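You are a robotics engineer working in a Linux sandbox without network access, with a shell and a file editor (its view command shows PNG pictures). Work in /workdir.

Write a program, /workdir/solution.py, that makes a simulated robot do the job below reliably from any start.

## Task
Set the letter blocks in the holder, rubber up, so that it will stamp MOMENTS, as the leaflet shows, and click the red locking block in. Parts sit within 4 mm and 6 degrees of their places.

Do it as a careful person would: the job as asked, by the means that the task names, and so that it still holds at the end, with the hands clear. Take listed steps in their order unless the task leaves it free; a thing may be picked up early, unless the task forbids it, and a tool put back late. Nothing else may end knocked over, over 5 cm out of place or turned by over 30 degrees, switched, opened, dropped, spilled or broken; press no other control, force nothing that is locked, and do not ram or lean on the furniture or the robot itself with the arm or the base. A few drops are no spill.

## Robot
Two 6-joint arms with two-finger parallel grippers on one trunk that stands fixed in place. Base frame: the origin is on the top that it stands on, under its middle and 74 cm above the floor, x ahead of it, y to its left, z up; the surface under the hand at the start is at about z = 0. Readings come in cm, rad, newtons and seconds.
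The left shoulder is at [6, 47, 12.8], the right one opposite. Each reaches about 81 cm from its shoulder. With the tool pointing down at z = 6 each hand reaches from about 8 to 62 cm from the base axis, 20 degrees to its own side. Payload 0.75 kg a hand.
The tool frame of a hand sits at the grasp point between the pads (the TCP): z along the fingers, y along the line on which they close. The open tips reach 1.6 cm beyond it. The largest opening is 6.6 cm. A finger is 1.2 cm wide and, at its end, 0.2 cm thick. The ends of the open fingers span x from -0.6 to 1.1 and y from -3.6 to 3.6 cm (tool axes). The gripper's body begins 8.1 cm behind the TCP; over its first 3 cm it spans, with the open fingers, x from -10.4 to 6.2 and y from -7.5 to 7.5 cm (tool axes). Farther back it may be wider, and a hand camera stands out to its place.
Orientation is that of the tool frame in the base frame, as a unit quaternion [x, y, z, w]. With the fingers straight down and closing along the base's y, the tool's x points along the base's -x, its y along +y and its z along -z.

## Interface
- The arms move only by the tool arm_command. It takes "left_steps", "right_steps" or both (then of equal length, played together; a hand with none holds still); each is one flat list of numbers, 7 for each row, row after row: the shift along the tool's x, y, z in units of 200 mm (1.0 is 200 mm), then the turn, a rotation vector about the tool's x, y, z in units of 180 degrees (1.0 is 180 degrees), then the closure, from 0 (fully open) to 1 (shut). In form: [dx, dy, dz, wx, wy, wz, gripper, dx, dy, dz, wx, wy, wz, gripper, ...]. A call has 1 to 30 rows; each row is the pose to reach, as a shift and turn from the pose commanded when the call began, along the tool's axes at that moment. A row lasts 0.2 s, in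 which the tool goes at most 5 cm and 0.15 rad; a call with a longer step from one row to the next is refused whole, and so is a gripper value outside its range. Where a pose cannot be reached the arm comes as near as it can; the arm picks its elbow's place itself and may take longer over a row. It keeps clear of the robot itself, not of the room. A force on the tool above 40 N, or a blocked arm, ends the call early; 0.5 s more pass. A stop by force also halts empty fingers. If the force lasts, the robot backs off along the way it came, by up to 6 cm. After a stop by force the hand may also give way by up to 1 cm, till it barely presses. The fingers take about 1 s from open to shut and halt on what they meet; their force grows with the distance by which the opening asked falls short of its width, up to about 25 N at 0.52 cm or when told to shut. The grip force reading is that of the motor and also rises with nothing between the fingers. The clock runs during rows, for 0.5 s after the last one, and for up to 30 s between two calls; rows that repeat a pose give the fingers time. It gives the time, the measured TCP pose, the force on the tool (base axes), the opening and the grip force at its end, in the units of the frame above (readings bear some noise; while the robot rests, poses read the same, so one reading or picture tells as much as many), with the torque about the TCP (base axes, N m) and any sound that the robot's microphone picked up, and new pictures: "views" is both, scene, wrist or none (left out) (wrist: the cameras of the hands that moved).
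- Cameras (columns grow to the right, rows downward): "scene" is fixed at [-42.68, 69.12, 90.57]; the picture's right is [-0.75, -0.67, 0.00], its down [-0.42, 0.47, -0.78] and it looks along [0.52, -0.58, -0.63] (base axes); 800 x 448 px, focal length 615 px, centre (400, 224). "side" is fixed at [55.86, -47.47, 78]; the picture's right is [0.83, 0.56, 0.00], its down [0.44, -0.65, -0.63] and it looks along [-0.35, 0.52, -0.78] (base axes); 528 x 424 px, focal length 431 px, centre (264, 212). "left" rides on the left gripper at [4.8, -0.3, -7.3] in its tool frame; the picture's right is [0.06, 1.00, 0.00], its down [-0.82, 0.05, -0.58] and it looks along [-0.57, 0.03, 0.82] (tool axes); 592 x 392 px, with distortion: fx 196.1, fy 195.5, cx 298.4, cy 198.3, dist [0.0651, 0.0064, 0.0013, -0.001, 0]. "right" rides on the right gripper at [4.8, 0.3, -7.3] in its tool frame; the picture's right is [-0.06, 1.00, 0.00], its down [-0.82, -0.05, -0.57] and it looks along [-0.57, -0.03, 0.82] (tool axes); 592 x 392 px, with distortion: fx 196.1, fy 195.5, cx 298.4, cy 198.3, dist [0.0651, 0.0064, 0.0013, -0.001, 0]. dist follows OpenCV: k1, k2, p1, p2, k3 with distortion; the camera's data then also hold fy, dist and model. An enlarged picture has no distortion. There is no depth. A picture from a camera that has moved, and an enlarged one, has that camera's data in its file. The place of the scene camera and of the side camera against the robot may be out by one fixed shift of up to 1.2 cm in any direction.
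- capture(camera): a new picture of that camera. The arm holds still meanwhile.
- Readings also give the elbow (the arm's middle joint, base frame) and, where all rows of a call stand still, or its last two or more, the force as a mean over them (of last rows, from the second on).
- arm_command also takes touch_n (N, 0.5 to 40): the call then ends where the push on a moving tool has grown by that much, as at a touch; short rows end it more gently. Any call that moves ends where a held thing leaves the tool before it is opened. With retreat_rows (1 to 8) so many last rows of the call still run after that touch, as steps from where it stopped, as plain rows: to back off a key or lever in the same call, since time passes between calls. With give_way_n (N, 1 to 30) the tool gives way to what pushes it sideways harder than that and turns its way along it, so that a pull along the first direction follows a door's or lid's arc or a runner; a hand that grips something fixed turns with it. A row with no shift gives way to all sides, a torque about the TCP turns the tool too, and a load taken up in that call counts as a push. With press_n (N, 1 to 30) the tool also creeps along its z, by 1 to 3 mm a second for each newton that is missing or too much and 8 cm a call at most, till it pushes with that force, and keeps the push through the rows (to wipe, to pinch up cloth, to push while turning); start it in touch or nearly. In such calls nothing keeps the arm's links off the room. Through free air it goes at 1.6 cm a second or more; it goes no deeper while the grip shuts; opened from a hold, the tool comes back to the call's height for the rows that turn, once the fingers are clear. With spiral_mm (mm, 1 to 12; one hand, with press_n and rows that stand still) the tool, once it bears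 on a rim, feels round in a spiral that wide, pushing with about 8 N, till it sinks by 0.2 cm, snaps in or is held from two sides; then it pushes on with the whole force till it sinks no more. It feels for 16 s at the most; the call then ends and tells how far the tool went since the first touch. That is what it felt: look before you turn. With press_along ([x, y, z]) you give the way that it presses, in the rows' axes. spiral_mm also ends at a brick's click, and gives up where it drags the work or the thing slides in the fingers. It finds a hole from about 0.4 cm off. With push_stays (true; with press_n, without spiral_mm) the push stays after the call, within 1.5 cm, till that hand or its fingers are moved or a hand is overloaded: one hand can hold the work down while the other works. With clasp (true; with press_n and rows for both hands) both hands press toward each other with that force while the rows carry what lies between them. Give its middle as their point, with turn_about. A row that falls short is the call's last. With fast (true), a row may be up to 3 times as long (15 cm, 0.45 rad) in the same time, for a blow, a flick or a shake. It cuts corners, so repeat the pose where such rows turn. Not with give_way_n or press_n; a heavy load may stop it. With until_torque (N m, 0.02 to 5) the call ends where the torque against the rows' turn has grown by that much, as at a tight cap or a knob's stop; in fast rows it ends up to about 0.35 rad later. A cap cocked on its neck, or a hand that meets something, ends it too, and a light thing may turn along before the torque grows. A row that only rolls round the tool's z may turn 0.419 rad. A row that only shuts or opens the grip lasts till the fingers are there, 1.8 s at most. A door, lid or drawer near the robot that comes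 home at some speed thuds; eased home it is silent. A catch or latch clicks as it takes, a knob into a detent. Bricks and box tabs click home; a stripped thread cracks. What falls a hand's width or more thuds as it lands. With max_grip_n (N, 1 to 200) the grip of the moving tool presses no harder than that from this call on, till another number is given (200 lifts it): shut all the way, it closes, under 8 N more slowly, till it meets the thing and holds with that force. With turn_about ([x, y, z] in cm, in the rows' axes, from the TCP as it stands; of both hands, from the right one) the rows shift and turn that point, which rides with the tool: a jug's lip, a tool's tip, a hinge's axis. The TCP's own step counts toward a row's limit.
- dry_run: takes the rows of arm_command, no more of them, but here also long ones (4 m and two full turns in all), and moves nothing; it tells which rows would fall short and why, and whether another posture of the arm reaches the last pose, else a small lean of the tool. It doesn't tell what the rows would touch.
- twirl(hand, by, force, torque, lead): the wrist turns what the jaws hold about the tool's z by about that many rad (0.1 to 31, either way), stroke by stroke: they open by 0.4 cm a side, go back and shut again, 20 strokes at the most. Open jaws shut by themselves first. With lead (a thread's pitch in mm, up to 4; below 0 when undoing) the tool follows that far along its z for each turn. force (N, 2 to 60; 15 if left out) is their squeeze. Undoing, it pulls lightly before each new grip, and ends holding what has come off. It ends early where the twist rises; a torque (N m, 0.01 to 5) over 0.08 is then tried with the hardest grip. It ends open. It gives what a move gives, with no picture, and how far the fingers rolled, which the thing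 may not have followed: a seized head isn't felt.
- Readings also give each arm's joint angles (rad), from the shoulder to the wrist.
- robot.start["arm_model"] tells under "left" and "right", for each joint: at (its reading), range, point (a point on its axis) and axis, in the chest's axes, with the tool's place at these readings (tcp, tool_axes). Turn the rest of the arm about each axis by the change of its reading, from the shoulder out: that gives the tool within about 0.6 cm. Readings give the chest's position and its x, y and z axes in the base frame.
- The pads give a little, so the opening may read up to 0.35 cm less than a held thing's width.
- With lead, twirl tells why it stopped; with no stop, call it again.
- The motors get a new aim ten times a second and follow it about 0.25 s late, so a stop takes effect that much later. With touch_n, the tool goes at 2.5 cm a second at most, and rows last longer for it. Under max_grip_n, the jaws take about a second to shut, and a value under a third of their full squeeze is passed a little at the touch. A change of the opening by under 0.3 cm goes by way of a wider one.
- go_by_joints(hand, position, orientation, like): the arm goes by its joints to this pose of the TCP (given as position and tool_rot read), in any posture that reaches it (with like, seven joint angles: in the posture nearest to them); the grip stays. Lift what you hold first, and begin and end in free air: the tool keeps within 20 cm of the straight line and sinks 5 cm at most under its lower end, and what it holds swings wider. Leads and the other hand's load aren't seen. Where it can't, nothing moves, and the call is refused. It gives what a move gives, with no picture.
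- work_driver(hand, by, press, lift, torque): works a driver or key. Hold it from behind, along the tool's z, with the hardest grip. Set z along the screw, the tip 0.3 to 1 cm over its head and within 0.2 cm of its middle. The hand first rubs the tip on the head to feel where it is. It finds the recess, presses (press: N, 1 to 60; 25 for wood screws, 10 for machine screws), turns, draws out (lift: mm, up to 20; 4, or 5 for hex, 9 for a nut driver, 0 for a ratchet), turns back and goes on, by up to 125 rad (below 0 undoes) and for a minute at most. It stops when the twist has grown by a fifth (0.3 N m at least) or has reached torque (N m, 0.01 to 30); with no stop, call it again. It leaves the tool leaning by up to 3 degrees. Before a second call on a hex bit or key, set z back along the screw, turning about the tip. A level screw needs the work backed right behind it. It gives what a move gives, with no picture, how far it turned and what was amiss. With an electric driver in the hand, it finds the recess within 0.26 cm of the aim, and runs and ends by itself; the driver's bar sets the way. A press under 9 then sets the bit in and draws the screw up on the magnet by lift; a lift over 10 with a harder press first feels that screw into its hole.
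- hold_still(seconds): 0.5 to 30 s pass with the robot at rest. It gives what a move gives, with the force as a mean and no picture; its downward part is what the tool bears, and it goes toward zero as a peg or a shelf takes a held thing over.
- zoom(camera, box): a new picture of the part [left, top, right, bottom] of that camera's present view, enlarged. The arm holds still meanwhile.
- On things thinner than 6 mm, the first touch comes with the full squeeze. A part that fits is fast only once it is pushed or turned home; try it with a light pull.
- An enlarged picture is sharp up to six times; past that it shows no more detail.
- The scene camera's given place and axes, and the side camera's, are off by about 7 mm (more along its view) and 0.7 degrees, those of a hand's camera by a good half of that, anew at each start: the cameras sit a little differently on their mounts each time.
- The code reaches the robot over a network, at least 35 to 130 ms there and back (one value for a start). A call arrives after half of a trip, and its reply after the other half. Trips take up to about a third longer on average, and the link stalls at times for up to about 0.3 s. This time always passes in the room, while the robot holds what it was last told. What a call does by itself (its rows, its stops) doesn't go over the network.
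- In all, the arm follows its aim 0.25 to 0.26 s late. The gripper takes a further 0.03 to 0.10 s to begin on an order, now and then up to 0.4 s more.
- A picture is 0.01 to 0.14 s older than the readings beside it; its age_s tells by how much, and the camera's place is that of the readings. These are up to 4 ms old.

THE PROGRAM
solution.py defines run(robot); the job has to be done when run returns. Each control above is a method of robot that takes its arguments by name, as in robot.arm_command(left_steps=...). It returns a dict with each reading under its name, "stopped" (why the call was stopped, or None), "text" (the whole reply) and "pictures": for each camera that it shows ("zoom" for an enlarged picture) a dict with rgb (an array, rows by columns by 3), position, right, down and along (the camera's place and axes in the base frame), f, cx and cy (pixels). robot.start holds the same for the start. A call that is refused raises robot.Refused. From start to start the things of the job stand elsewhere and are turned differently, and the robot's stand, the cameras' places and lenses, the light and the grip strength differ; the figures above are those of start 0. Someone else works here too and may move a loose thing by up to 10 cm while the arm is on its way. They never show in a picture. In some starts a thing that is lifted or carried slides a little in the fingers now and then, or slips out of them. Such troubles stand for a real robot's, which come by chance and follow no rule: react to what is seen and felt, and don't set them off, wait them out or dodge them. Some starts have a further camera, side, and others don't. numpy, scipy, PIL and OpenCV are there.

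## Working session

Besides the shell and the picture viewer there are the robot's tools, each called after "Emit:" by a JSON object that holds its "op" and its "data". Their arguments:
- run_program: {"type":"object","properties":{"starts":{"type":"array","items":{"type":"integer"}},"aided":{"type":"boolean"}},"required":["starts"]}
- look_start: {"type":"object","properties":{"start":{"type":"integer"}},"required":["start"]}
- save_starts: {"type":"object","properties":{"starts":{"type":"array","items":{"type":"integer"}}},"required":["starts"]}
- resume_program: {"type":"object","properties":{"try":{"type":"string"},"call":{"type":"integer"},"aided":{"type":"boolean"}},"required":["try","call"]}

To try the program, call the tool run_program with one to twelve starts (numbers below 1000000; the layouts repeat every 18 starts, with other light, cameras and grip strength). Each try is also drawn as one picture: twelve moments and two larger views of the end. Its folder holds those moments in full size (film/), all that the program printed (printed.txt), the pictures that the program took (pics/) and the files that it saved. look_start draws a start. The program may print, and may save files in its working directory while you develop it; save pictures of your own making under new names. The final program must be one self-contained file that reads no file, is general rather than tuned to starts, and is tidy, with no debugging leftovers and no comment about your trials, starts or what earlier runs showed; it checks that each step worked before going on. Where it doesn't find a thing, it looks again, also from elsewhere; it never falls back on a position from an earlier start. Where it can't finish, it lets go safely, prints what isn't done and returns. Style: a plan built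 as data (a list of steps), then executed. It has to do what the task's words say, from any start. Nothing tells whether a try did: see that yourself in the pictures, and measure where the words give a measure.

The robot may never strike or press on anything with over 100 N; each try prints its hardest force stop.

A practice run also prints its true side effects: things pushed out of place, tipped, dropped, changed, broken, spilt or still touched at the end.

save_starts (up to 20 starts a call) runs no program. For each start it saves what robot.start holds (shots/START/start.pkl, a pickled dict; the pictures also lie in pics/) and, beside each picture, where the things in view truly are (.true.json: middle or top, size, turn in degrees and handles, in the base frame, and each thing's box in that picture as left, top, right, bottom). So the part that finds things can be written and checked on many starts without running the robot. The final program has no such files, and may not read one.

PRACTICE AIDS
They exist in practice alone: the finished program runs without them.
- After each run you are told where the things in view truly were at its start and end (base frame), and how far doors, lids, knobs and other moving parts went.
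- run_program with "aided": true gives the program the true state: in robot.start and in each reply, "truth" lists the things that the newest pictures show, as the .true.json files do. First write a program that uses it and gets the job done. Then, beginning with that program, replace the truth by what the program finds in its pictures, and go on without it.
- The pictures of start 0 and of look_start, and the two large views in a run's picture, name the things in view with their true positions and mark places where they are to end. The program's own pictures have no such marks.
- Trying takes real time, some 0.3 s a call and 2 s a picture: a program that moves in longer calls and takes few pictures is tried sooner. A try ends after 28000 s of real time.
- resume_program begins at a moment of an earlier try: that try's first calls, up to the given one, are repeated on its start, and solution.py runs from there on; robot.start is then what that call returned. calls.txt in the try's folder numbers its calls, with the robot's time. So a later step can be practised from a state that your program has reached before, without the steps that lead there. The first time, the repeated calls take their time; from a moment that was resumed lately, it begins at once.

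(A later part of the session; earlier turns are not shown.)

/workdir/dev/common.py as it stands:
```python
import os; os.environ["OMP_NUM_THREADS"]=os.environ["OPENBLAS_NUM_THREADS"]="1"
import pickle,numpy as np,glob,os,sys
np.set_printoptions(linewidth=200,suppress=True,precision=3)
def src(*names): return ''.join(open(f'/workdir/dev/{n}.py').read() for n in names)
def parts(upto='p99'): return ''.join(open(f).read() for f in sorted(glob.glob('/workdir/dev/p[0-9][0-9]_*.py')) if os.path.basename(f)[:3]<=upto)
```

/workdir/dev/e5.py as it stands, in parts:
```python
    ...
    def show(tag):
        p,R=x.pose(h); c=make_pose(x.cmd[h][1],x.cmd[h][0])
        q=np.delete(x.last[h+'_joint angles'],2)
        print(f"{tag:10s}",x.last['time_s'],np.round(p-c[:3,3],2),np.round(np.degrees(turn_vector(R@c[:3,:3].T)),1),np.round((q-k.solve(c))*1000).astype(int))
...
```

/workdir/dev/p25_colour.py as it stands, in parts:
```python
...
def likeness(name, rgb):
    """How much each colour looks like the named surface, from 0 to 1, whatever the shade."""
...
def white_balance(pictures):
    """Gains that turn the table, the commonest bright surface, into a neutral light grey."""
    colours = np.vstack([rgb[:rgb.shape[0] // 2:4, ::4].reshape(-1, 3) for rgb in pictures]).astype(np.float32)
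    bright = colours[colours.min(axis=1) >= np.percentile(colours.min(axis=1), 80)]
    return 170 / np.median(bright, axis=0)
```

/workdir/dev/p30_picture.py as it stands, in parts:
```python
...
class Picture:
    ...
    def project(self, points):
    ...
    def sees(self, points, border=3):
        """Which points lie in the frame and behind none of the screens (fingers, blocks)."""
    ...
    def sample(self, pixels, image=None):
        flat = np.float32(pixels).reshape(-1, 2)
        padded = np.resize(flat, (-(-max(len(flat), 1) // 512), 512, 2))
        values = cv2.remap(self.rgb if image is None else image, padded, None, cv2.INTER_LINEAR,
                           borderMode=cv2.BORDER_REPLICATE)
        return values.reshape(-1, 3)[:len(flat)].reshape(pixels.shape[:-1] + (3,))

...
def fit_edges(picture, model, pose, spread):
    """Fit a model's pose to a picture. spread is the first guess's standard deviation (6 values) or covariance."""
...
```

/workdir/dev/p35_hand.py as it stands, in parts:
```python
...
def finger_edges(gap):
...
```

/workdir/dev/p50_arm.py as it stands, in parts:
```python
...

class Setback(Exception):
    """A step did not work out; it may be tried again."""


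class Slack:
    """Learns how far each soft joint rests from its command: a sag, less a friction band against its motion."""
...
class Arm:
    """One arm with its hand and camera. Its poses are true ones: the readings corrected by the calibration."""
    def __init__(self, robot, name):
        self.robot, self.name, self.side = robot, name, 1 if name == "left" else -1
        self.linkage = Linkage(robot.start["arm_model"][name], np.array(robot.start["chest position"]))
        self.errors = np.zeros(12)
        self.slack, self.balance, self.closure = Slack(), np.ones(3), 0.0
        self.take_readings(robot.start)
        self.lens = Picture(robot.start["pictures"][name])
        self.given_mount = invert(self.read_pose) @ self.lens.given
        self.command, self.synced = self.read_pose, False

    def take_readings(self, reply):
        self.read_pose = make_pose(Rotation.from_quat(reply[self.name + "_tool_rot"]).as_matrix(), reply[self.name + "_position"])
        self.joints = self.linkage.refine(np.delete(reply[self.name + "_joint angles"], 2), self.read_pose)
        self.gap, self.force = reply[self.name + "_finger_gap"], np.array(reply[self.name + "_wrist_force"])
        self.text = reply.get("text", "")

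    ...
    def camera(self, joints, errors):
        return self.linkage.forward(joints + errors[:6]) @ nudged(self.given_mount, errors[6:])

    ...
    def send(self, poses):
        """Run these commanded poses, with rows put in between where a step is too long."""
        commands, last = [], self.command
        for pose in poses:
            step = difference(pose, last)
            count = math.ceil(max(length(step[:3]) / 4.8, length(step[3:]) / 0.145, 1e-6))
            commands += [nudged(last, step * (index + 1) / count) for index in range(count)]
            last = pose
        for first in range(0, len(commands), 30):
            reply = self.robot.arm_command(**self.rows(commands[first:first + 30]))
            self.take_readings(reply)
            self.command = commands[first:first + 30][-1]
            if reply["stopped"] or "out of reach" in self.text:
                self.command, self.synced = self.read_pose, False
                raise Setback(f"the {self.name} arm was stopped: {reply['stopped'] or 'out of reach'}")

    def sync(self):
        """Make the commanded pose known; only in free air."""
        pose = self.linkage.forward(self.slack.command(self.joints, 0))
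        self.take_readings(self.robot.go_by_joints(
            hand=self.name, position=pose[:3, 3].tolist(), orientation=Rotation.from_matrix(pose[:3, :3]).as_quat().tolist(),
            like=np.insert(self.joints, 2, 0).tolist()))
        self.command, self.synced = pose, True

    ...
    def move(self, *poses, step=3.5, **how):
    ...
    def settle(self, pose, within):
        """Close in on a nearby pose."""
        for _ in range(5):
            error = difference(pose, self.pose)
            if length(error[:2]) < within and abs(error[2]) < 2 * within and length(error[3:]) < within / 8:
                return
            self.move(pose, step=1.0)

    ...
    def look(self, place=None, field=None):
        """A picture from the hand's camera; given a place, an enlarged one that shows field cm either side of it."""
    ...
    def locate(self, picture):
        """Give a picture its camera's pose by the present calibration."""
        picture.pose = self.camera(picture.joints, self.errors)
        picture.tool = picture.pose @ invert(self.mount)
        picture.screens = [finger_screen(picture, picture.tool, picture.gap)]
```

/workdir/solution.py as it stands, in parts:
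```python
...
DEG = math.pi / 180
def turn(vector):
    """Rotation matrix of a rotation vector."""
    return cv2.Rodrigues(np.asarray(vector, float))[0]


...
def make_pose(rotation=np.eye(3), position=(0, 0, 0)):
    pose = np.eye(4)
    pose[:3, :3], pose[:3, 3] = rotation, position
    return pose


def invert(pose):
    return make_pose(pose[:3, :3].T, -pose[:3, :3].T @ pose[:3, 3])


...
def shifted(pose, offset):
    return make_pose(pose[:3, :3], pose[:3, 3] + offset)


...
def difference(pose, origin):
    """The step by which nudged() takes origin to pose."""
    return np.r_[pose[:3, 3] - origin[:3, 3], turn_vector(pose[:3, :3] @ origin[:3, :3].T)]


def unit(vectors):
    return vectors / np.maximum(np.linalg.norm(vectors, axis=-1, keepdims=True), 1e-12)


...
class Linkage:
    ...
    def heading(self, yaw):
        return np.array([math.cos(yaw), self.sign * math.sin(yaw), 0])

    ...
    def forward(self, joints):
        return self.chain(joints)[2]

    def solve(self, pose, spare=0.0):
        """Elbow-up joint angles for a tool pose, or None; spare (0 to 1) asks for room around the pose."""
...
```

```bash
cd /workdir/dev; df -h /workdir | tail -1; python - <<'E'
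import pickle
L=pickle.load(open('/workdir/runs/012_start9/log.pkl','rb'))
for e in L:
    r=e['r']
    if 'snap' in r.get('text',''): print({k:v for k,v in r.items() if k not in('truth',)})
r=L[-1]['r']; print(r['text'],r['taken'],{k:v for k,v in r['pictures']['zoom'].items() if k!='rgb'})
print(L[0]['r'].keys())
E
```

```text
/dev/vda        252G  1.8G   80G   3% /
{'stopped': None, 'text': "time_s: 66.2\nleft_position: [21.01, 8.49, 4.96]\nleft_tool_rot: [0.708, 0.706, 0.019, -0.017]\nleft_wrist_force: [-2.2, 0.3, 15.9]\nleft_mean force: [-0.76, 0.83, 15.2]\nleft_ft_torque: [0.18, -0.1, 0.01]\nleft_finger_gap: 2.91\nleft_finger_force: 27.8\nleft_joint angles: [1.21, 0.347, 0.0, 1.714, -0.021, 1.129, -0.356]\nleft_elbow: [11.57, 32.24, 39.2]\nright_position: [24.93, -42.1, 25.01]\nright_tool_rot: [0.003, 1.0, 0.009, -0.003]\nright_wrist_force: [0.7, 0.4, -0.5]\nright_mean force: [0.2, -0.02, -0.22]\nright_ft_torque: [0.02, -0.01, -0.05]\nright_finger_gap: 6.6\nright_finger_force: 0.0\nright_joint angles: [0.236, -0.538, 0.0, 1.997, 0.017, 1.684, 0.241]\nright_elbow: [-3.88, -49.53, 41.5]\nleft joints allow a turn about the tool's z of: [2.618, -3.316]\nchest position: [-0.01, 0.01, 12.8]\nchest axes: [[1.0, 0.0, 0.0001], [0.0, 1.0, 0.0], [-0.0001, 0.0, 1.0]]\nheard: snap", 'time_s': 66.2, 'left_position': [21.01, 8.49, 4.96], 'left_tool_rot': [0.708, 0.706, 0.019, -0.017], 'left_wrist_force': [-2.2, 0.3, 15.9], 'left_mean force': [-0.76, 0.83, 15.2], 'left_ft_torque': [0.18, -0.1, 0.01], 'left_finger_gap': 2.91, 'left_finger_force': 27.8, 'left_joint angles': [1.21, 0.347, 0.0, 1.714, -0.021, 1.129, -0.356], 'left_elbow': [11.57, 32.24, 39.2], 'right_position': [24.93, -42.1, 25.01], 'right_tool_rot': [0.003, 1.0, 0.009, -0.003], 'right_wrist_force': [0.7, 0.4, -0.5],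 'right_mean force': [0.2, -0.02, -0.22], 'right_ft_torque': [0.02, -0.01, -0.05], 'right_finger_gap': 6.6, 'right_finger_force': 0.0, 'right_joint angles': [0.236, -0.538, 0.0, 1.997, 0.017, 1.684, 0.241], 'right_elbow': [-3.88, -49.53, 41.5], "left joints allow a turn about the tool's z of": [2.618, -3.316], 'chest position': [-0.01, 0.01, 12.8], 'chest axes': [[1.0, 0.0, 0.0001], [0.0, 1.0, 0.0], [-0.0001, 0.0, 1.0]], 'heard': 'snap', 'pictures': {}}Traceback (most recent call last):
  File "<stdin>", line 6, in <module>
KeyError: 'taken'
```

```bash
cd /workdir/dev; python - <<'E'
s=open('p50_arm.py').read()
s=s.replace('''class Setback(''','''STIFFNESS = np.array([20000, 39000, 33000, 8000, 7000, 5000])  # N cm / rad


class Setback(''')
s=s.replace('''self.text = reply.get("text", "")''','''self.heard += str(reply.get("heard", ""))''').replace('''self.closure = Slack(), np.ones(3), 0.0''','''self.closure, self.heard = Slack(), np.ones(3), 0.0, ""''').replace('"out of reach" in self.text','"out of reach" in reply["text"]')
open('p50_arm.py','w').write(s)
E
cat > p55_calibration.py <<'E'

# ---------------------------------------------------------------- calibration

class Calibration:
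    """A Kalman filter for the holder's place and, for each arm, its joints' offsets and its camera's seat."""
    HOLDER_DOUBT = [3.0, 3.0, 0.1]
    ARM_DOUBT = [0.02, 0.02, 0.02, 0.045, 0.045, 0.045, 0.4, 0.4, 0.4, 0.005, 0.005, 0.005]

    def __init__(self, arms):
        self.state = np.zeros(3 + 12 * len(arms))
        self.parts = {arm: slice(3 + 12 * index, 15 + 12 * index) for index, arm in enumerate(arms)}
        for arm, part in self.parts.items():
            arm.errors = self.state[part]
        self.loosen()

    def loosen(self):
        self.doubt = np.diag(np.square(self.HOLDER_DOUBT + self.ARM_DOUBT * len(self.parts)))

    def allow_for_push(self):
        self.doubt[:3, :3] += np.diag([0.1, 0.1, 0.004]) ** 2

    def holder(self, state=None):
        x, y, yaw = (self.state if state is None else state)[:3]
        return make_pose(turn(yaw * Z), (x, y, 0))

    def observe(self, picture, model, thing, least):
        """Fit a model that stands at thing(state), learn from it, and give the fit as the updated picture has it."""
        arm, part = picture.arm, self.parts[picture.arm]
        expected, slope = thing(self.state), np.zeros((6, len(self.state)))
        for index in np.r_[0:3, part]:
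            state = self.state + 1e-4 * (np.arange(len(self.state)) == index)
            seen = picture.pose @ invert(arm.camera(picture.joints, state[part])) @ thing(state)
            slope[:, index] = difference(seen, expected) / 1e-4
        lever = np.eye(6)
        lever[:3, 3:] = np.cross(np.eye(3), expected[:3, 3] - picture.eye).T
        spread = slope @ self.doubt @ slope.T + lever @ np.diag(np.repeat([0.07, 0.0025], 3) ** 2) @ lever.T
        fit = fit_edges(picture, model, expected, spread)
        if fit.support >= least:
            gain = self.doubt @ slope.T @ np.linalg.inv(spread)
            self.state += gain @ difference(fit.pose, expected)
            self.doubt += gain @ (np.linalg.inv(np.linalg.inv(spread) + fit.information) - spread) @ gain.T
            before, screens = picture.pose, picture.screens
            arm.locate(picture)
            fit.pose, picture.screens = picture.pose @ invert(before) @ fit.pose, picture.screens + screens[1:]
        return fit

    def observe_holder(self, picture, model=bench_edges):
        return self.observe(picture, model, self.holder, 0.35)

    def observe_fingers(self, picture):
        arm = picture.arm
        picture.screens = []
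        fit = self.observe(picture, finger_edges(picture.gap),
                           lambda state: arm.linkage.forward(picture.joints + state[self.parts[arm]][:6]), 0.5)
        arm.locate(picture)
        return fit


def find_holder(picture):
    """A first guess at the holder in a picture: the area it explains (cm2) and its x, y and heading."""
    xs, ys = np.arange(-8, 62, 0.5), np.arange(-52, 52, 0.5)
    points = np.stack(np.meshgrid(xs, ys, [2.4], indexing="ij"), axis=-1)[:, :, 0]
    rgb, seen = picture.sample(picture.project(points)), picture.sees(points)
    seen &= unit(picture.eye - points)[..., 2] > 0.5
    wood, board = (np.float32((2 * likeness(name, rgb) - 1) * seen) for name in ("holder", "board"))
    best = (-np.inf, None)
    for yaw in np.arange(-180, 0, 6) * DEG:
        local = np.stack(np.meshgrid(*[np.arange(-16, 16.1, 0.5)] * 2, [0], indexing="ij"), axis=-1)[:, :, 0] @ turn(yaw * Z)
        beyond = (np.abs(local[..., :2]) - HOLDER).max(axis=-1)
        merit = sum(cv2.filter2D(image, -1, np.float32(stencil), borderType=cv2.BORDER_CONSTANT)
                    for image, stencil in ((wood, beyond < 0), (board, 0.5 * ((beyond > 1) & (beyond < 3)))))
        row, column = np.unravel_index(merit.argmax(), merit.shape)
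        best = max(best, (merit.max() / 4, (xs[row], ys[column], yaw)), key=lambda guess: guess[0])
    return best
E
cat > rec.py <<'E'


class Recorder:
    def __init__(self, robot):
        self._robot, self.start, self.Refused, self.log = robot, robot.start, robot.Refused, [("start", {}, robot.start)]

    def __getattr__(self, name):
        def call(**arguments):
            try:
                reply = getattr(self._robot, name)(**arguments)
            except self.Refused as refusal:
                self.log.append((name, arguments, str(refusal)))
                raise
            self.log.append((name, arguments, reply))
            return reply
        return call


plain_run = run


def run(robot):
    import pickle
    robot = Recorder(robot)
    try:
        plain_run(robot)
    finally:
        pickle.dump(robot.log, open("log.pkl", "wb"))
E
cat > e10.py <<'E'

def upright(heading, lean=(0,0,0)):
    return turn(lean) @ turn(heading * Z) @ turn(math.pi * Y) @ turn(math.pi * Z)

def survey(robot):
    arms=[Arm(robot,n) for n in('left','right')]; cal=Calibration(arms); pics=[]
    for arm in arms: arm.sync()
    park=lambda a: make_pose(upright(a.side*90*DEG),(27,a.side*44,22))
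    for arm in arms: arm.move(park(arm))
    for arm in arms:
        mine=[]
        for x,y,z,hd,lean in ((24,40,24,90,0),(27,27,24,70,8),(21,14,24,105,-6),(24,2,23,90,0)):
            arm.move(make_pose(upright(arm.side*hd*DEG,lean*DEG*Y),(x,arm.side*y,z))); mine.append(arm.look())
        arm.balance=white_balance([p.rgb for p in mine])
        for p in mine: p.rgb*=np.float32(arm.balance)
        pics+=mine; arm.move(park(arm))
    return arms,cal,pics,park

def calibrate(arms,cal,pics,show=print):
    for p in pics:
        p.arm.locate(p); f=cal.observe_fingers(p); show('fingers',round(f.support,2),f.count,p.arm.errors[6:9])
    guesses=[find_holder(p) for p in pics]
    order=np.argsort([-g[0] for g in guesses]); show([(round(g[0]),np.round(g[1],1)) for g in guesses])
    cal.state[:3]=guesses[order[0]][1]
    for again in (0,1):
        if again:
            cal.loosen()
            for p in pics: p.arm.locate(p); cal.observe_fingers(p)
        for i in order:
            p=pics[i]; p.arm.locate(p); f=cal.observe_holder(p); show('bench',i,round(f.support,2),f.count,cal.state[:3],np.degrees(p.arm.errors[:6]).round(1))
    for p in pics: p.arm.locate(p)

def run(robot):
    arms,cal,pics,park=survey(robot)
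    calibrate(arms,cal,pics)
    T={}
    for n,a,r in robot.log:
        for t in r.get('truth',[]): T[(t['name'],tuple(t['centre']))]=t
    H=cal.holder()
    for arm in arms:
        for t in T.values():
            c=np.array(t['centre'])
            if 'block' not in t['name'] or c[1]*arm.side<=0 or np.hypot(*c[:2])<14: continue
            for hd in sorted([t['yaw']+k*180 for k in(-1,0,1)],key=lambda a:abs(a-90*arm.side))[:1]:
                P=make_pose(upright(hd*DEG),(c[0],c[1],c[2]+7.5))
                if arm.linkage.solve(P,0.3) is None or c[0]>H[0,3]+17: continue
                try:
                    arm.move(shifted(P,(0,0,3)),P)
                    e0=difference(arm.pose,P); arm.settle(P,0.05); e1=difference(arm.pose,P)
                    print(t['name'][:6],e0[:3].round(2),np.degrees(e0[3:]).round(1),e1[:3].round(2),np.degrees(e1[3:]).round(1),(arm.slack.state.T*1000).round().astype(int).tolist(),len(robot.log))
                    arm.look(c,4.5); arm.move(shifted(P,(0,0,6)))
                except Setback as e: print(e); arm.sync()
        arm.move(park(arm))
E
cat > mk.py <<'E'
from common import *
import sys
open('/workdir/solution.py','w').write(parts(sys.argv[1])+src(*sys.argv[2:]))
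E
python mk.py p59 e10 rec; python -c "
import sys; sys.path.insert(0,'..'); import solution as s; print(s.upright(0).round(2), s.upright(1.57).round(2))"
```

```text
[[ 1.  0.  0.]
 [ 0. -1.  0.]
 [ 0.  0. -1.]] [[ 0.  1.  0.]
 [ 1. -0.  0.]
 [ 0.  0. -1.]]
```

Emit:
{"op": "run_program", "data": {"starts": [1,4,13,15], "aided": true}}

```text
start 1: the program ran to its end; ended at 148 s after 72 calls; force stops 0; side effects: none; picture: runs/013_start1/film.png
truly, at the start (base frame, cm): pink letter block middle [5.6, -24.3, 1.8], turned 178.0 degrees; yellow letter block middle [5.7, 16.6, 1.8], turned 88.0 degrees; pink letter block middle [22.0, 24.1, 2.0], turned -177.0 degrees; green letter block middle [24.7, -10.6, 2.0], turned 168.0 degrees; blue letter block middle [13.0, 30.6, 2.0], turned -77.0 degrees; orange letter block middle [21.9, -39.5, 1.4], turned -160.0 degrees; white letter block middle [12.8, -34.9, 1.6], turned 43.0 degrees; red locking block middle [35.7, 12.5, 1.0], turned 166.0 degrees; title stamp leaflet middle [48.0, -1.0, 13.3], turned -90.0 degrees; purple letter block middle [26.0, 2.5, 2.0], turned -95.0 degrees; blue project board middle [20.0, -1.0, 0.7], turned -90.0 degrees; grey letter block middle [20.0, -21.0, 2.0], turned -78.0 degrees; letter stamp holder middle [15.5, -1.0, 1.8], turned -90.0 degrees
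truly, at the end (base frame, cm): pink letter block middle [5.5, -24.3, 1.8], turned 178.0 degrees; yellow letter block middle [2.9, 10.9, 1.4], turned 168.0 degrees; pink letter block middle [22.0, 24.1, 2.0], turned -176.0 degrees; green letter block middle [24.7, -10.6, 2.0], turned 168.0 degrees; blue letter block middle [13.0, 30.6, 2.0], turned -77.0 degrees; orange letter block middle [21.9, -39.5, 1.4], turned -160.0 degrees; white letter block middle [12.8, -34.9, 1.6], turned 43.0 degrees; red locking block middle [35.7, 12.5, 1.0], turned 166.0 degrees; grey letter block middle [20.0, -21.0, 2.0], turned -78.0 degrees; green twine spool middle [51.5, 54.0, 2.5], turned 90.0 degrees; pink twine spool middle [52.5, -55.0, 2.5], turned 90.0 degrees; folded cream baby top middle [30.3, 73.6, 3.4], turned -89.0 degrees; folded blue baby top middle [30.4, 73.8, 1.4], turned -91.0 degrees; cream keepsake tray middle [30.2, 74.0, 1.3], turned -90.0 degrees
h 0 0.71 297 [15.48679281 -1.01467679 -1.56290766] [ 0.1 -0.1  0.1 -1.6  0.6 -1.7]
bench 5 0.71 372 [15.40741397 -1.10384228 -1.56420197] [-0.   0.5 -0.1 -1.5 -0.1  3.5]
bench 3 0.75 423 [15.49371277 -1.18002275 -1.56437289] [ 0.4 -0.1 -0.  -1.6  0.4 -1.5]
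bench 2 0.79 317 [15.56569565 -1.22129192 -1.56565751] [ 0.5  0.  -0.1 -1.6  0.3 -1.5]
bench 4 0.68 309 [15.58137305 -1.15554615 -1.5655259 ] [-0.2  0.6 -0.3 -1.7 -0.1  3.4]
bench 6 0.72 253 [15.44792115 -1.03977591 -1.56904895] [ 0.2  0.1  0.  -1.3  0.   4. ]
bench 7 0.74 366 [15.43738171 -0.98100927 -1.56955187] [ 0.4  0.3 -0.1 -1.4  0.2  4.1]
bench 1 0.75 320 [15.14353966 -1.17978011 -1.5693878 ] [ 0.4 -0.2  0.2 -1.5  0.4 -1.7]
bench 0 0.7 297 [15.13810763 -1.04482461 -1.57108878] [ 0.4 -0.2  0.1 -1.6  0.5 -1.9]
bench 5 0.71 372 [15.26730762 -1.00405474 -1.568109  ] [ 0.2  0.2  0.  -1.4  0.2  3.9]
bench 3 0.75 425 [15.39438655 -1.18739293 -1.56721549] [ 0.5 -0.1 -0.  -1.6  0.4 -1.5]
bench 2 0.79 317 [15.46026043 -1.22863461 -1.56847378] [ 0.6 -0.  -0.1 -1.6  0.3 -1.6]
bench 4 0.69 313 [15.44784691 -1.16308166 -1.56887263] [-0.2  0.3 -0.2 -1.5  0.3  3.5]
bench 6 0.73 252 [15.43799196 -1.02166679 -1.56967455] [ 0.2  0.1 -0.  -1.3  0.2  4. ]
bench 7 0.75 365 [15.44216468 -0.96308365 -1.56980923] [ 0.4  0.3 -0.2 -1.4  0.3  4.1]
yellow [0.04 0.21 0.23] [-0.  -0.1 -0.5] [ 0.06 -0.02 -0.08] [ 0.1 -0.1  0. ] [[0, 9, 6, 2, 0, -3], [2, 8, 5, 2, 4, 3]] 29
pink l [ 0.09  0.08 -0.19] [ 0.1 -0.1 -0.1] [-0.01 -0.01  0.08] [-0.1 -0.2  0. ] [[0, 12, 9, -2, -4, -1], [2, 9, 5, 2, 4, 3]] 35
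blue l [-0.01 -0.11  0.09] [-0.5  0.1  0.1] [ 0.    0.04 -0.01] [ 0.3 -0.   0.1] [[-1, 8, 8, -1, -1, 0], [2, 8, 5, 1, 3, 3]] 39
purple [ 0.06  0.19 -0.43] [0.3 0.2 0.2] [ 0.   -0.02 -0.11] [ 0.1 -0.1 -0.2] [[-2, 14, 12, -1, -4, 0], [2, 9, 4, 2, 2, 4]] 47
the right arm was stopped: stopped in row 9 (right hand): the arm was blocked (upper arm on something outside); the commanded pose is now the measured one
green  [ 0.19 -0.05  0.1 ] [ 0.  -0.1 -0.1] [-0.01  0.08 -0.05] [ 0.3  0.2 -0.1] [[-2, 9, 3, 2, 3, 0], [4, 4, 7, 3, 5, 3]] 58
orange [-0.11 -0.05  0.1 ] [ 0.2 -0.6 -0. ] [ 0.   -0.02  0.02] [-0.1  0.1 -0. ] [[-1, 6, 7, -2, 1, 3], [4, 7, 6, 3, 5, 3]] 64
the right arm was stopped: stopped in row 4 (right hand): the arm was blocked (upper arm on something outside); the commanded pose is now the measured one
grey l [-0.   -0.05 -0.34] [-0.2  0.2  0.2] [-0.01 -0.02 -0.1 ] [-0.3  0.1  0. ] [[0, 13, 10, -2, -2, -1], [3, 7, 6, 3, 5, 3]] 70

start 4: the program ran to its end; ended at 154 s after 80 calls; force stops 0; side effects: none; picture: runs/013_start4/film.png
truly, at the start (base frame, cm): pink letter block middle [46.2, -11.6, 2.0], turned 106.0 degrees; yellow letter block middle [48.1, 1.2, 2.0], turned 162.0 degrees; pink letter block middle [20.6, 21.1, 1.8], turned -12.0 degrees; green letter block middle [47.6, -22.0, 2.0], turned -52.0 degrees; blue letter block middle [45.8, 19.8, 2.0], turned -80.0 degrees; orange letter block middle [46.1, 14.6, 2.0], turned 64.0 degrees; white letter block middle [15.9, -0.5, 1.4], turned 23.0 degrees; red locking block middle [35.7, 28.2, 1.0], turned -67.0 degrees; letter stamp holder middle [30.5, -6.0, 1.8], turned -90.0 degrees; blue project board middle [35.0, -6.0, 0.7], turned -90.0 degrees; grey letter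 block middle [35.0, -26.0, 2.0], turned -78.0 degrees; purple letter block middle [41.0, -2.5, 2.0], turned -95.0 degrees; title stamp leaflet middle [63.4, -7.4, 13.3], turned -91.0 degrees
truly, at the end (base frame, cm): pink letter block middle [46.2, -11.6, 2.0], turned 106.0 degrees; yellow letter block middle [48.1, 1.2, 2.0], turned 162.0 degrees; pink letter block middle [20.6, 21.1, 1.8], turned -12.0 degrees; green letter block middle [47.6, -22.0, 2.0], turned -52.0 degrees; blue letter block middle [45.8, 19.8, 2.0], turned -80.0 degrees; orange letter block middle [46.1, 14.6, 2.0], turned 64.0 degrees; white letter block middle [15.9, -0.5, 1.4], turned 23.0 degrees; red locking block middle [35.7, 28.2, 1.0], turned -67.0 degrees; grey letter block middle [35.0, -26.0, 2.0], turned -78.0 degrees; folded cream baby top middle [45.3, 68.6, 3.4], turned -89.0 degrees; folded blue baby top middle [45.4, 68.8, 1.4], turned -91.0 degrees; cream keepsake tray middle [45.2, 69.0, 1.3], turned -90.0 degrees; letter stamp holder middle [30.5, -6.0, 1.8], turned -90.0 degrees; green twine spool middle [66.5, 49.0, 2.5], turned 90.0 degrees; blue project board middle [35.0, -6.0, 0.7], turned -90.0 degrees
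(138, array([29. , -2.5, -1.6])), (109, array([29.5, -1.5, -1.6]))]
bench 6 0.77 423 [29.50132282 -5.59262838 -1.53584802] [ 0.2  0.1  0.  -2.7  3.9 -0.5]
bench 3 0.88 401 [30.08014249 -6.36006955 -1.56655248] [-0.8 -0.4  0.3  2.7  1.2  0.8]
bench 2 0.8 390 [30.16636059 -6.41219605 -1.57509692] [-1.  -0.3  0.2  2.7  1.2  0.2]
bench 7 0.82 396 [30.19451464 -6.26685591 -1.57833437] [-0.3  0.1 -0.1 -2.8  4.5  1.5]
bench 4 0.76 325 [29.9321767  -6.1425361  -1.58634206] [ 0.1  0.2 -0.2 -2.7  4.4  2.3]
bench 0 0.72 234 [29.64246586 -6.15097395 -1.57739134] [-0.6 -1.   1.   2.8  1.1  0.6]
bench 1 0.78 246 [29.68665551 -6.24700609 -1.57781111] [-0.6 -0.8  0.7  2.8  1.1  0.5]
bench 5 0.71 278 [29.64210611 -6.21524669 -1.57856574] [ 0.3 -0.  -0.  -2.7  4.4  2.1]
bench 6 0.78 420 [29.76858887 -6.01177742 -1.58123076] [ 0.4  0.1  0.1 -2.6  4.2  2.1]
bench 3 0.87 401 [29.85716592 -6.27498481 -1.58354261] [-0.9 -0.9  1.   2.8  1.  -0.2]
bench 2 0.81 390 [29.89060937 -6.37389214 -1.57911364] [-0.8 -0.7  0.6  2.8  1.1  0.2]
bench 7 0.82 395 [29.9166216  -6.26355134 -1.5804822 ] [ 0.  -0.1  0.2 -2.7  4.4  1.8]
bench 4 0.76 327 [29.82337768 -6.11985054 -1.5857427 ] [ 0.2  0.1 -0.1 -2.6  4.4  2.2]
bench 0 0.73 236 [29.56622025 -6.12124089 -1.57756471] [-0.6 -1.2  1.3  2.9  1.   0.5]
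bench 1 0.78 246 [29.60713435 -6.21728282 -1.57800023] [-0.6 -1.   0.9  2.9  0.9  0.5]
bench 5 0.71 278 [29.57346793 -6.18290623 -1.57868426] [ 0.4 -0.  -0.  -2.6  4.4  2.1]
pink l [ 0.15 -0.09  0.03] [-0.1 -0.3 -0.1] [-0.01  0.04 -0.06] [0.2 0.2 0. ] [[2, 13, 5, -1, 0, 4], [3, 6, 6, 2, 3, 3]] 26
blue l [0.04 0.27 0.04] [-0.1 -0.1 -0.1] [ 0.01 -0.06 -0.02] [-0.1  0.1 -0.1] [[-1, 10, 11, -1, -2, -1], [3, 7, 7, 2, 3, 3]] 34
orange [-0.07 -0.12  0.15] [-0.1  0.1 -0.5] [-0.04 -0.03  0.  ] [-0.   0.1  0.1] [[0, 15, 11, 1, -3, -1], [2, 7, 8, 2, 3, 1]] 39
red lo [-0.13 -0.14  0.39] [-0.3 -0.4  0.1] [0.06 0.02 0.02] [-0.1 -0.1 -0.2] [[3, 11, 10, 0, 0, 3], [3, 9, 8, 1, 3, 2]] 47
pink l [-0.13  0.39 -0.04] [0.2 0.1 0.4] [-0.01 -0.08 -0.46] [-0.2  0.4  0.1] [[-2, 24, 3, 0, 1, 1], [3, 7, 5, 2, 4, 2]] 56
white  [-0.04 -0.1   0.33] [ 0.6 -0.   0. ] [ 0.03 -0.01 -0.04] [-0.2 -0.1  0.1] [[1, 11, 8, 0, 2, -1], [3, 8, 4, 2, 3, 2]] 62
grey l [ 0.1  -0.1   0.22] [ 0.2 -0.7 -0.2] [0.05 0.06 0.02] [ 0.1 -0.1  0.3] [[0, 13, 10, -3, -1, 3], [2, 11, 4, 2, 2, 2]] 70
purple [-0.04  0.01 -0.48] [-0.2  0.1  0. ] [0.03 0.13 0.24] [ 0.2 -0.  -0. ] [[0, 23, 1, -1, 1, 1], [2, 12, 0, 2, 0, 3]] 78
the right arm can't reach a pose

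start 13: the program ran to its end; ended at 167 s after 84 calls; force stops 0; side effects: none; picture: runs/013_start13/film.png
truly, at the start (base frame, cm): pink letter block middle [29.5, 13.4, 2.0], turned 83.0 degrees; yellow letter block middle [34.8, -21.3, 2.0], turned 107.0 degrees; pink letter block middle [24.2, 37.6, 1.4], turned -148.0 degrees; green letter block middle [43.2, -20.3, 2.0], turned 86.0 degrees; blue letter block middle [42.5, 16.5, 2.0], turned 124.0 degrees; orange letter block middle [22.0, -35.5, 1.2], turned 65.0 degrees; white letter block middle [32.3, -40.6, 1.4], turned -30.0 degrees; red locking block middle [42.5, -8.5, 1.9], turned 41.0 degrees; purple letter block middle [36.0, 2.5, 2.0], turned -95.0 degrees; grey letter block middle [30.0, -21.0, 2.0], turned -78.0 degrees; blue project board middle [30.0, -1.0, 0.7], turned -90.0 degrees; letter stamp holder middle [25.5, -1.0, 1.8], turned -90.0 degrees; title stamp leaflet middle [58.0, -1.0, 13.3], turned -90.0 degrees
truly, at the end (base frame, cm): pink letter block middle [29.5, 13.4, 2.0], turned 83.0 degrees; yellow letter block middle [34.8, -21.3, 2.0], turned 107.0 degrees; pink letter block middle [24.2, 37.6, 1.4], turned -148.0 degrees; green letter block middle [43.2, -20.3, 2.0], turned 86.0 degrees; blue letter block middle [42.5, 16.5, 2.0], turned 124.0 degrees; orange letter block middle [22.0, -35.5, 1.2], turned 65.0 degrees; white letter block middle [32.3, -40.6, 1.4], turned -30.0 degrees; red locking block middle [42.5, -8.5, 1.9], turned 41.0 degrees; grey letter block middle [30.0, -21.0, 2.0], turned -78.0 degrees; folded cream baby top middle [40.2, 73.6, 3.4], turned -89.0 degrees; folded blue baby top middle [40.4, 73.8, 1.4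], turned -91.0 degrees; cream keepsake tray middle [40.2, 74.0, 1.3], turned -90.0 degrees; green twine spool middle [61.5, 54.0, 2.5], turned 90.0 degrees; pink twine spool middle [62.5, -55.0, 2.5], turned 90.0 degrees
377 [24.5692591  -1.58408375 -1.64706071] [ 0.1 -0.2 -0.1 -0.2  0.1 -0.4]
bench 3 0.77 469 [25.30687772 -1.34134598 -1.59145078] [ 0.3 -0.1 -0.2 -0.3  0.5  3. ]
bench 1 0.8 345 [25.31158777 -1.45617459 -1.57435897] [ 0.4 -0.  -0.4 -0.2  0.4  4. ]
bench 6 0.77 395 [25.62635477 -1.24887426 -1.56731065] [-0.7 -1.   0.9  1.1  0.2 -1.5]
bench 4 0.62 299 [25.6808348  -1.01778077 -1.56833809] [-0.8 -0.6  0.5  1.1  0.1 -1.4]
bench 0 0.71 292 [25.65025105 -1.00716276 -1.56756838] [-0.1 -0.4  0.1 -0.2  0.3  3.9]
bench 7 0.69 417 [25.61583235 -0.95812232 -1.56870148] [-0.5 -0.5  0.3  1.   0.2 -1.2]
bench 5 0.71 335 [25.59176636 -0.94269413 -1.56937767] [-0.5 -0.4  0.3  1.   0.3 -1.1]
bench 2 0.78 378 [25.74304377 -1.02460464 -1.56949694] [-0.1 -0.5  0.2 -0.2  0.2  3.8]
bench 3 0.77 469 [25.68071897 -1.19334436 -1.57626448] [-0.1 -0.3 -0.  -0.1  0.2  3.4]
bench 1 0.8 346 [25.74950879 -1.2576731  -1.566404  ] [-0.1 -0.1 -0.3 -0.1  0.2  3.9]
bench 6 0.77 396 [25.7880542  -1.19880359 -1.56544869] [-1.  -0.8  0.7  1.   0.2 -1.8]
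bench 4 0.64 302 [25.69597083 -1.02942382 -1.56995455] [-0.8 -0.6  0.5  1.   0.1 -1.3]
bench 0 0.7 292 [25.68291382 -1.0331431  -1.5695035 ] [-0.2 -0.4  0.1 -0.1  0.2  3.7]
bench 7 0.69 417 [25.65594186 -0.98272167 -1.5704564 ] [-0.6 -0.5  0.4  1.   0.3 -1.1]
bench 5 0.71 333 [25.63371865 -0.96561897 -1.5710729 ] [-0.6 -0.4  0.3  1.   0.3 -1. ]
pink l [ 0.15  0.23 -0.02] [ 0.1 -0.  -0.1] [ 0.02  0.04 -0.01] [0.1 0.1 0.2] [[1, 11, 7, -2, 2, 0], [3, 5, 7, 2, 1, 4]] 28
pink l [ 0.02 -0.04  0.1 ] [-0.2 -0.4  0. ] [-0.   -0.02  0.01] [-0.2  0.1 -0.1] [[-1, 7, 8, 0, 0, -4], [4, 7, 8, 2, 2, 3]] 34
blue l [-0.1  -0.07 -0.2 ] [0.1 0.2 0. ] [-0.18  0.13 -0.4 ] [0.4 0.5 0. ] [[0, 16, 10, 1, 1, -3], [3, 8, 8, 2, 2, 2]] 42
purple [-0.09 -0.15  0.23] [-0.2 -0.3 -0.1] [ 0.    0.06 -0.01] [ 0.  -0.1  0.2] [[2, 17, 11, -1, -1, -2], [3, 9, 7, 3, 3, 2]] 50
yellow [ 0.09 -0.01 -0.02] [-0.1 -0.2  0.1] [0.05 0.02 0.01] [-0.1 -0.2  0. ] [[1, 7, 10, -2, 0, -2], [3, 4, 5, 2, 4, 2]] 59
orange [0.2  0.07 0.33] [ 0.4 -0.6  0. ] [-0.   -0.03 -0.06] [0.  0.1 0. ] [[-2, 6, 6, -1, 2, -5], [3, 4, 5, 2, 3, 2]] 66
white  [ 0.09 -0.07 -0.01] [ 0.1 -0.1 -0.3] [-0.02 -0.02 -0.  ] [-0.1  0.2  0.1] [[-2, 6, 9, -2, 0, -2], [2, 4, 6, 2, 4, 2]] 71
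red lo [-0.29  0.06 -0.04] [ 0.2  0.2 -0. ] [ 0.    0.03 -0.03] [-0.1 -0.1 -0. ] [[2, 4, 18, 0, -4, 1], [2, 5, 5, 2, 3, 2]] 75
grey l [0.02 0.19 0.32] [0.3 0.1 0.1] [ 0.03 -0.03 -0.  ] [-0.2 -0.1 -0.2] [[2, 8, 8, 0, 0, 2], [2, 5, 5, 2, 4, 2]] 82

start 15: the program ran to its end; ended at 125 s after 58 calls; force stops 0; side effects: none; picture: runs/013_start15/film.png
truly, at the start (base frame, cm): pink letter block middle [35.3, -4.5, 1.7], turned 62.0 degrees; yellow letter block middle [34.3, -19.1, 1.8], turned 84.0 degrees; pink letter block middle [31.5, 4.7, 2.0], turned -117.0 degrees; green letter block middle [3.4, -7.7, 1.4], turned -4.0 degrees; blue letter block middle [17.3, 14.9, 2.0], turned -34.0 degrees; orange letter block middle [15.3, -27.6, 2.0], turned -174.0 degrees; white letter block middle [7.5, -14.3, 2.0], turned -26.0 degrees; red locking block middle [3.5, 12.2, 1.0], turned -151.0 degrees; purple letter block middle [26.0, 2.5, 2.0], turned -95.0 degrees; grey letter block middle [20.0, -21.0, 2.0], turned -78.0 degrees; title stamp leaflet middle [48.3, -0.2, 13.3], turned -91.0 degrees; blue project board middle [20.0, -1.0, 0.7], turned -90.0 degrees; letter stamp holder middle [15.5, -1.0, 1.8], turned -90.0 degrees
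truly, at the end (base frame, cm): pink letter block middle [35.3, -4.5, 1.7], turned 62.0 degrees; yellow letter block middle [34.3, -19.1, 1.8], turned 84.0 degrees; pink letter block middle [30.3, -0.3, 2.0], turned -130.0 degrees; green letter block middle [3.4, -7.7, 1.4], turned -4.0 degrees; blue letter block middle [17.3, 14.9, 2.0], turned -34.0 degrees; orange letter block middle [15.3, -27.6, 2.0], turned -174.0 degrees; white letter block middle [7.5, -14.3, 2.0], turned -26.0 degrees; red locking block middle [3.5, 12.2, 1.0], turned -151.0 degrees; grey letter block middle [20.0, -21.0, 2.0], turned -78.0 degrees; green twine spool middle [51.5, 54.0, 2.5], turned 90.0 degrees; pink twine spool middle [52.5, -55.0, 2.5], turned 90.0 degrees; folded cream baby top middle [30.2, 73.6, 3.4], turned -89.0 degrees; folded blue baby top middle [30.4, 73.8, 1.4], turned -91.0 degrees; cream keepsake tray middle [30.2, 74.0, 1.3], turned -90.0 degrees
0.96 53 [-0.22293195  0.29647298 -0.19283037]
fingers 0.97 53 [-0.2201618   0.30206225 -0.19207884]
[(99, array([18. ,  3. , -1.6])), (113, array([18. ,  2. , -1.5])), (108, array([17.5, -0.5, -1.6])), (97, array([17. , -1. , -1.5])), (52, array([15.5, -0.5, -1.6])), (67, array([15. ,  0.5, -1.6])), (41, array([14.5,  1. , -1.6])), (59, array([14.5,  1.5, -1.6]))]
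bench 1 0.82 314 [16.31714597 -2.2842807  -1.52349773] [-0.5 -0.3 -0.2  3.2 -0.2  0.1]
bench 2 0.77 283 [15.5869096  -1.66758674 -1.56115146] [-0.8 -0.2 -0.3  2.8  0.  -2.4]
bench 0 0.7 283 [15.17740785 -1.55751542 -1.57261212] [-0.5 -0.4 -0.   2.7  0.  -2.8]
bench 3 0.76 435 [15.29613345 -1.54148884 -1.5736175 ] [-0.7 -0.3 -0.1  2.7 -0.1 -3. ]
bench 5 0.74 356 [15.28161453 -1.50183607 -1.57312553] [-1.5 -0.3  0.6 -1.6  2.3 -1.2]
bench 7 0.77 390 [15.16622942 -1.2965287  -1.57699447] [-0.6 -0.4  0.6 -1.4  2.5 -0.3]
bench 4 0.7 307 [15.03341099 -1.18844921 -1.58047528] [-0.5 -0.4  0.6 -1.3  2.6  0. ]
bench 6 0.75 257 [15.03455516 -1.15524293 -1.58048574] [-0.5 -0.5  0.7 -1.2  2.4  0. ]
bench 1 0.81 314 [14.6444365  -1.34971618 -1.5776608 ] [-0.8 -0.5  0.5  2.9 -0.  -3.3]
bench 2 0.77 283 [15.47743381 -1.62309283 -1.56144858] [-0.6 -0.4  0.1  2.7 -0.2 -2.2]
bench 0 0.71 282 [15.21653064 -1.48359188 -1.57019305] [-0.6 -0.5  0.2  2.7 -0.2 -2.7]
bench 3 0.76 434 [15.14694233 -1.50170099 -1.57418446] [-0.6 -0.4  0.1  2.7 -0.2 -2.9]
bench 5 0.74 357 [15.00366107 -1.50451587 -1.57680879] [-1.3 -0.7  0.9 -1.5  2.5 -1.1]
bench 7 0.78 392 [15.00849033 -1.26425535 -1.57821419] [-0.4 -0.5  0.7 -1.4  2.6 -0.2]
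bench 4 0.7 303 [14.93575979 -1.16189088 -1.5803242 ] [-0.3 -0.4  0.6 -1.3  2.7  0. ]
bench 6 0.72 227 [14.95873186 -1.12299258 -1.57988247] [-0.4 -0.5  0.7 -1.2  2.5 -0. ]
pink l [-0.24 -0.   -0.06] [ 0.1  0.1 -0.4] [-0.02  0.04 -0.07] [0.1 0.  0. ] [[2, 11, 9, 0, 1, 3], [2, 3, 4, 2, 1, 2]] 26
blue l [ 0.04 -0.1   0.62] [-0.6 -0.2 -0. ] [ 0.01 -0.01 -0.09] [ 0. -0.  0.] [[2, 13, 5, -1, 3, 1], [3, 10, 4, 2, 2, 2]] 33
purple [ 0.18  0.02 -0.41] [0.2 0.1 0.1] [0.03 0.   0.05] [-0.1  0.1 -0. ] [[0, 23, 9, -2, 1, 1], [2, 11, 5, 2, 1, 2]] 40
orange [0.   0.14 0.35] [0.  0.  0.2] [ 0.08 -0.07 -0.06] [-0.1  0.  -0. ] [[-1, 6, 6, 0, 2, 2], [2, 4, 5, 1, 4, 1]] 49
white  [ 0.04 -0.03  0.09] [ 0.1  0.  -0. ] [ 0.04 -0.03  0.09] [ 0.1  0.  -0. ] [[-3, 4, 6, 0, 5, -1], [2, 4, 5, 1, 3, 1]] 52
grey l [-0.24  0.18  0.  ] [ 0.3 -0.2  0.2] [ 0.03 -0.02  0.01] [ 0.1 -0.  -0.1] [[5, 9, 8, -2, -3, 4], [2, 6, 5, 1, 4, 1]] 56
```

```bash
cd /workdir; cat runs/013_start1/printed.txt | cut -c1-230
```

```text
fingers 0.96 53 [-0.37986849  0.3699519  -0.43911089]
fingers 0.97 50 [-0.38311373  0.37770992 -0.45874318]
fingers 0.9 50 [-0.38945671  0.37848501 -0.4622189 ]
fingers 0.91 50 [-0.39561569  0.3830263  -0.46843304]
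fingers 0.98 57 [-0.51878398 -0.03007247  0.44837266]
fingers 0.98 57 [-0.52486512 -0.03153066  0.45427737]
fingers 0.96 57 [-0.52487878 -0.02915716  0.45758985]
fingers 0.96 57 [-0.52620918 -0.02921573  0.45824889]
[(85, array([16.5, -1.5, -1.6])), (112, array([15.5, -2. , -1.6])), (78, array([15.5, -2. , -1.6])), (79, array([15. , -2.5, -1.6])), (61, array([12. , -1.5, -1.5])), (84, array([12.5, -1. , -1.5])), (38, array([14. , -1. , -1.5])
bench 1 0.75 318 [16.08336051 -1.54610295 -1.53995042] [ 0.2  0.   0.1 -1.2  0.4 -0.3]
bench 0 0.71 297 [15.48679281 -1.01467679 -1.56290766] [ 0.1 -0.1  0.1 -1.6  0.6 -1.7]
bench 5 0.71 372 [15.40741397 -1.10384228 -1.56420197] [-0.   0.5 -0.1 -1.5 -0.1  3.5]
bench 3 0.75 423 [15.49371277 -1.18002275 -1.56437289] [ 0.4 -0.1 -0.  -1.6  0.4 -1.5]
bench 2 0.79 317 [15.56569565 -1.22129192 -1.56565751] [ 0.5  0.  -0.1 -1.6  0.3 -1.5]
bench 4 0.68 309 [15.58137305 -1.15554615 -1.5655259 ] [-0.2  0.6 -0.3 -1.7 -0.1  3.4]
bench 6 0.72 253 [15.44792115 -1.03977591 -1.56904895] [ 0.2  0.1  0.  -1.3  0.   4. ]
bench 7 0.74 366 [15.43738171 -0.98100927 -1.56955187] [ 0.4  0.3 -0.1 -1.4  0.2  4.1]
bench 1 0.75 320 [15.14353966 -1.17978011 -1.5693878 ] [ 0.4 -0.2  0.2 -1.5  0.4 -1.7]
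bench 0 0.7 297 [15.13810763 -1.04482461 -1.57108878] [ 0.4 -0.2  0.1 -1.6  0.5 -1.9]
bench 5 0.71 372 [15.26730762 -1.00405474 -1.568109  ] [ 0.2  0.2  0.  -1.4  0.2  3.9]
bench 3 0.75 425 [15.39438655 -1.18739293 -1.56721549] [ 0.5 -0.1 -0.  -1.6  0.4 -1.5]
bench 2 0.79 317 [15.46026043 -1.22863461 -1.56847378] [ 0.6 -0.  -0.1 -1.6  0.3 -1.6]
bench 4 0.69 313 [15.44784691 -1.16308166 -1.56887263] [-0.2  0.3 -0.2 -1.5  0.3  3.5]
bench 6 0.73 252 [15.43799196 -1.02166679 -1.56967455] [ 0.2  0.1 -0.  -1.3  0.2  4. ]
bench 7 0.75 365 [15.44216468 -0.96308365 -1.56980923] [ 0.4  0.3 -0.2 -1.4  0.3  4.1]
yellow [0.04 0.21 0.23] [-0.  -0.1 -0.5] [ 0.06 -0.02 -0.08] [ 0.1 -0.1  0. ] [[0, 9, 6, 2, 0, -3], [2, 8, 5, 2, 4, 3]] 29
pink l [ 0.09  0.08 -0.19] [ 0.1 -0.1 -0.1] [-0.01 -0.01  0.08] [-0.1 -0.2  0. ] [[0, 12, 9, -2, -4, -1], [2, 9, 5, 2, 4, 3]] 35
blue l [-0.01 -0.11  0.09] [-0.5  0.1  0.1] [ 0.    0.04 -0.01] [ 0.3 -0.   0.1] [[-1, 8, 8, -1, -1, 0], [2, 8, 5, 1, 3, 3]] 39
purple [ 0.06  0.19 -0.43] [0.3 0.2 0.2] [ 0.   -0.02 -0.11] [ 0.1 -0.1 -0.2] [[-2, 14, 12, -1, -4, 0], [2, 9, 4, 2, 2, 4]] 47
the right arm was stopped: stopped in row 9 (right hand): the arm was blocked (upper arm on something outside); the commanded pose is now the measured one
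green  [ 0.19 -0.05  0.1 ] [ 0.  -0.1 -0.1] [-0.01  0.08 -0.05] [ 0.3  0.2 -0.1] [[-2, 9, 3, 2, 3, 0], [4, 4, 7, 3, 5, 3]] 58
orange [-0.11 -0.05  0.1 ] [ 0.2 -0.6 -0. ] [ 0.   -0.02  0.02] [-0.1  0.1 -0. ] [[-1, 6, 7, -2, 1, 3], [4, 7, 6, 3, 5, 3]] 64
the right arm was stopped: stopped in row 4 (right hand): the arm was blocked (upper arm on something outside); the commanded pose is now the measured one
grey l [-0.   -0.05 -0.34] [-0.2  0.2  0.2] [-0.01 -0.02 -0.1 ] [-0.3  0.1  0. ] [[0, 13, 10, -2, -2, -1], [3, 7, 6, 3, 5, 3]] 70
```

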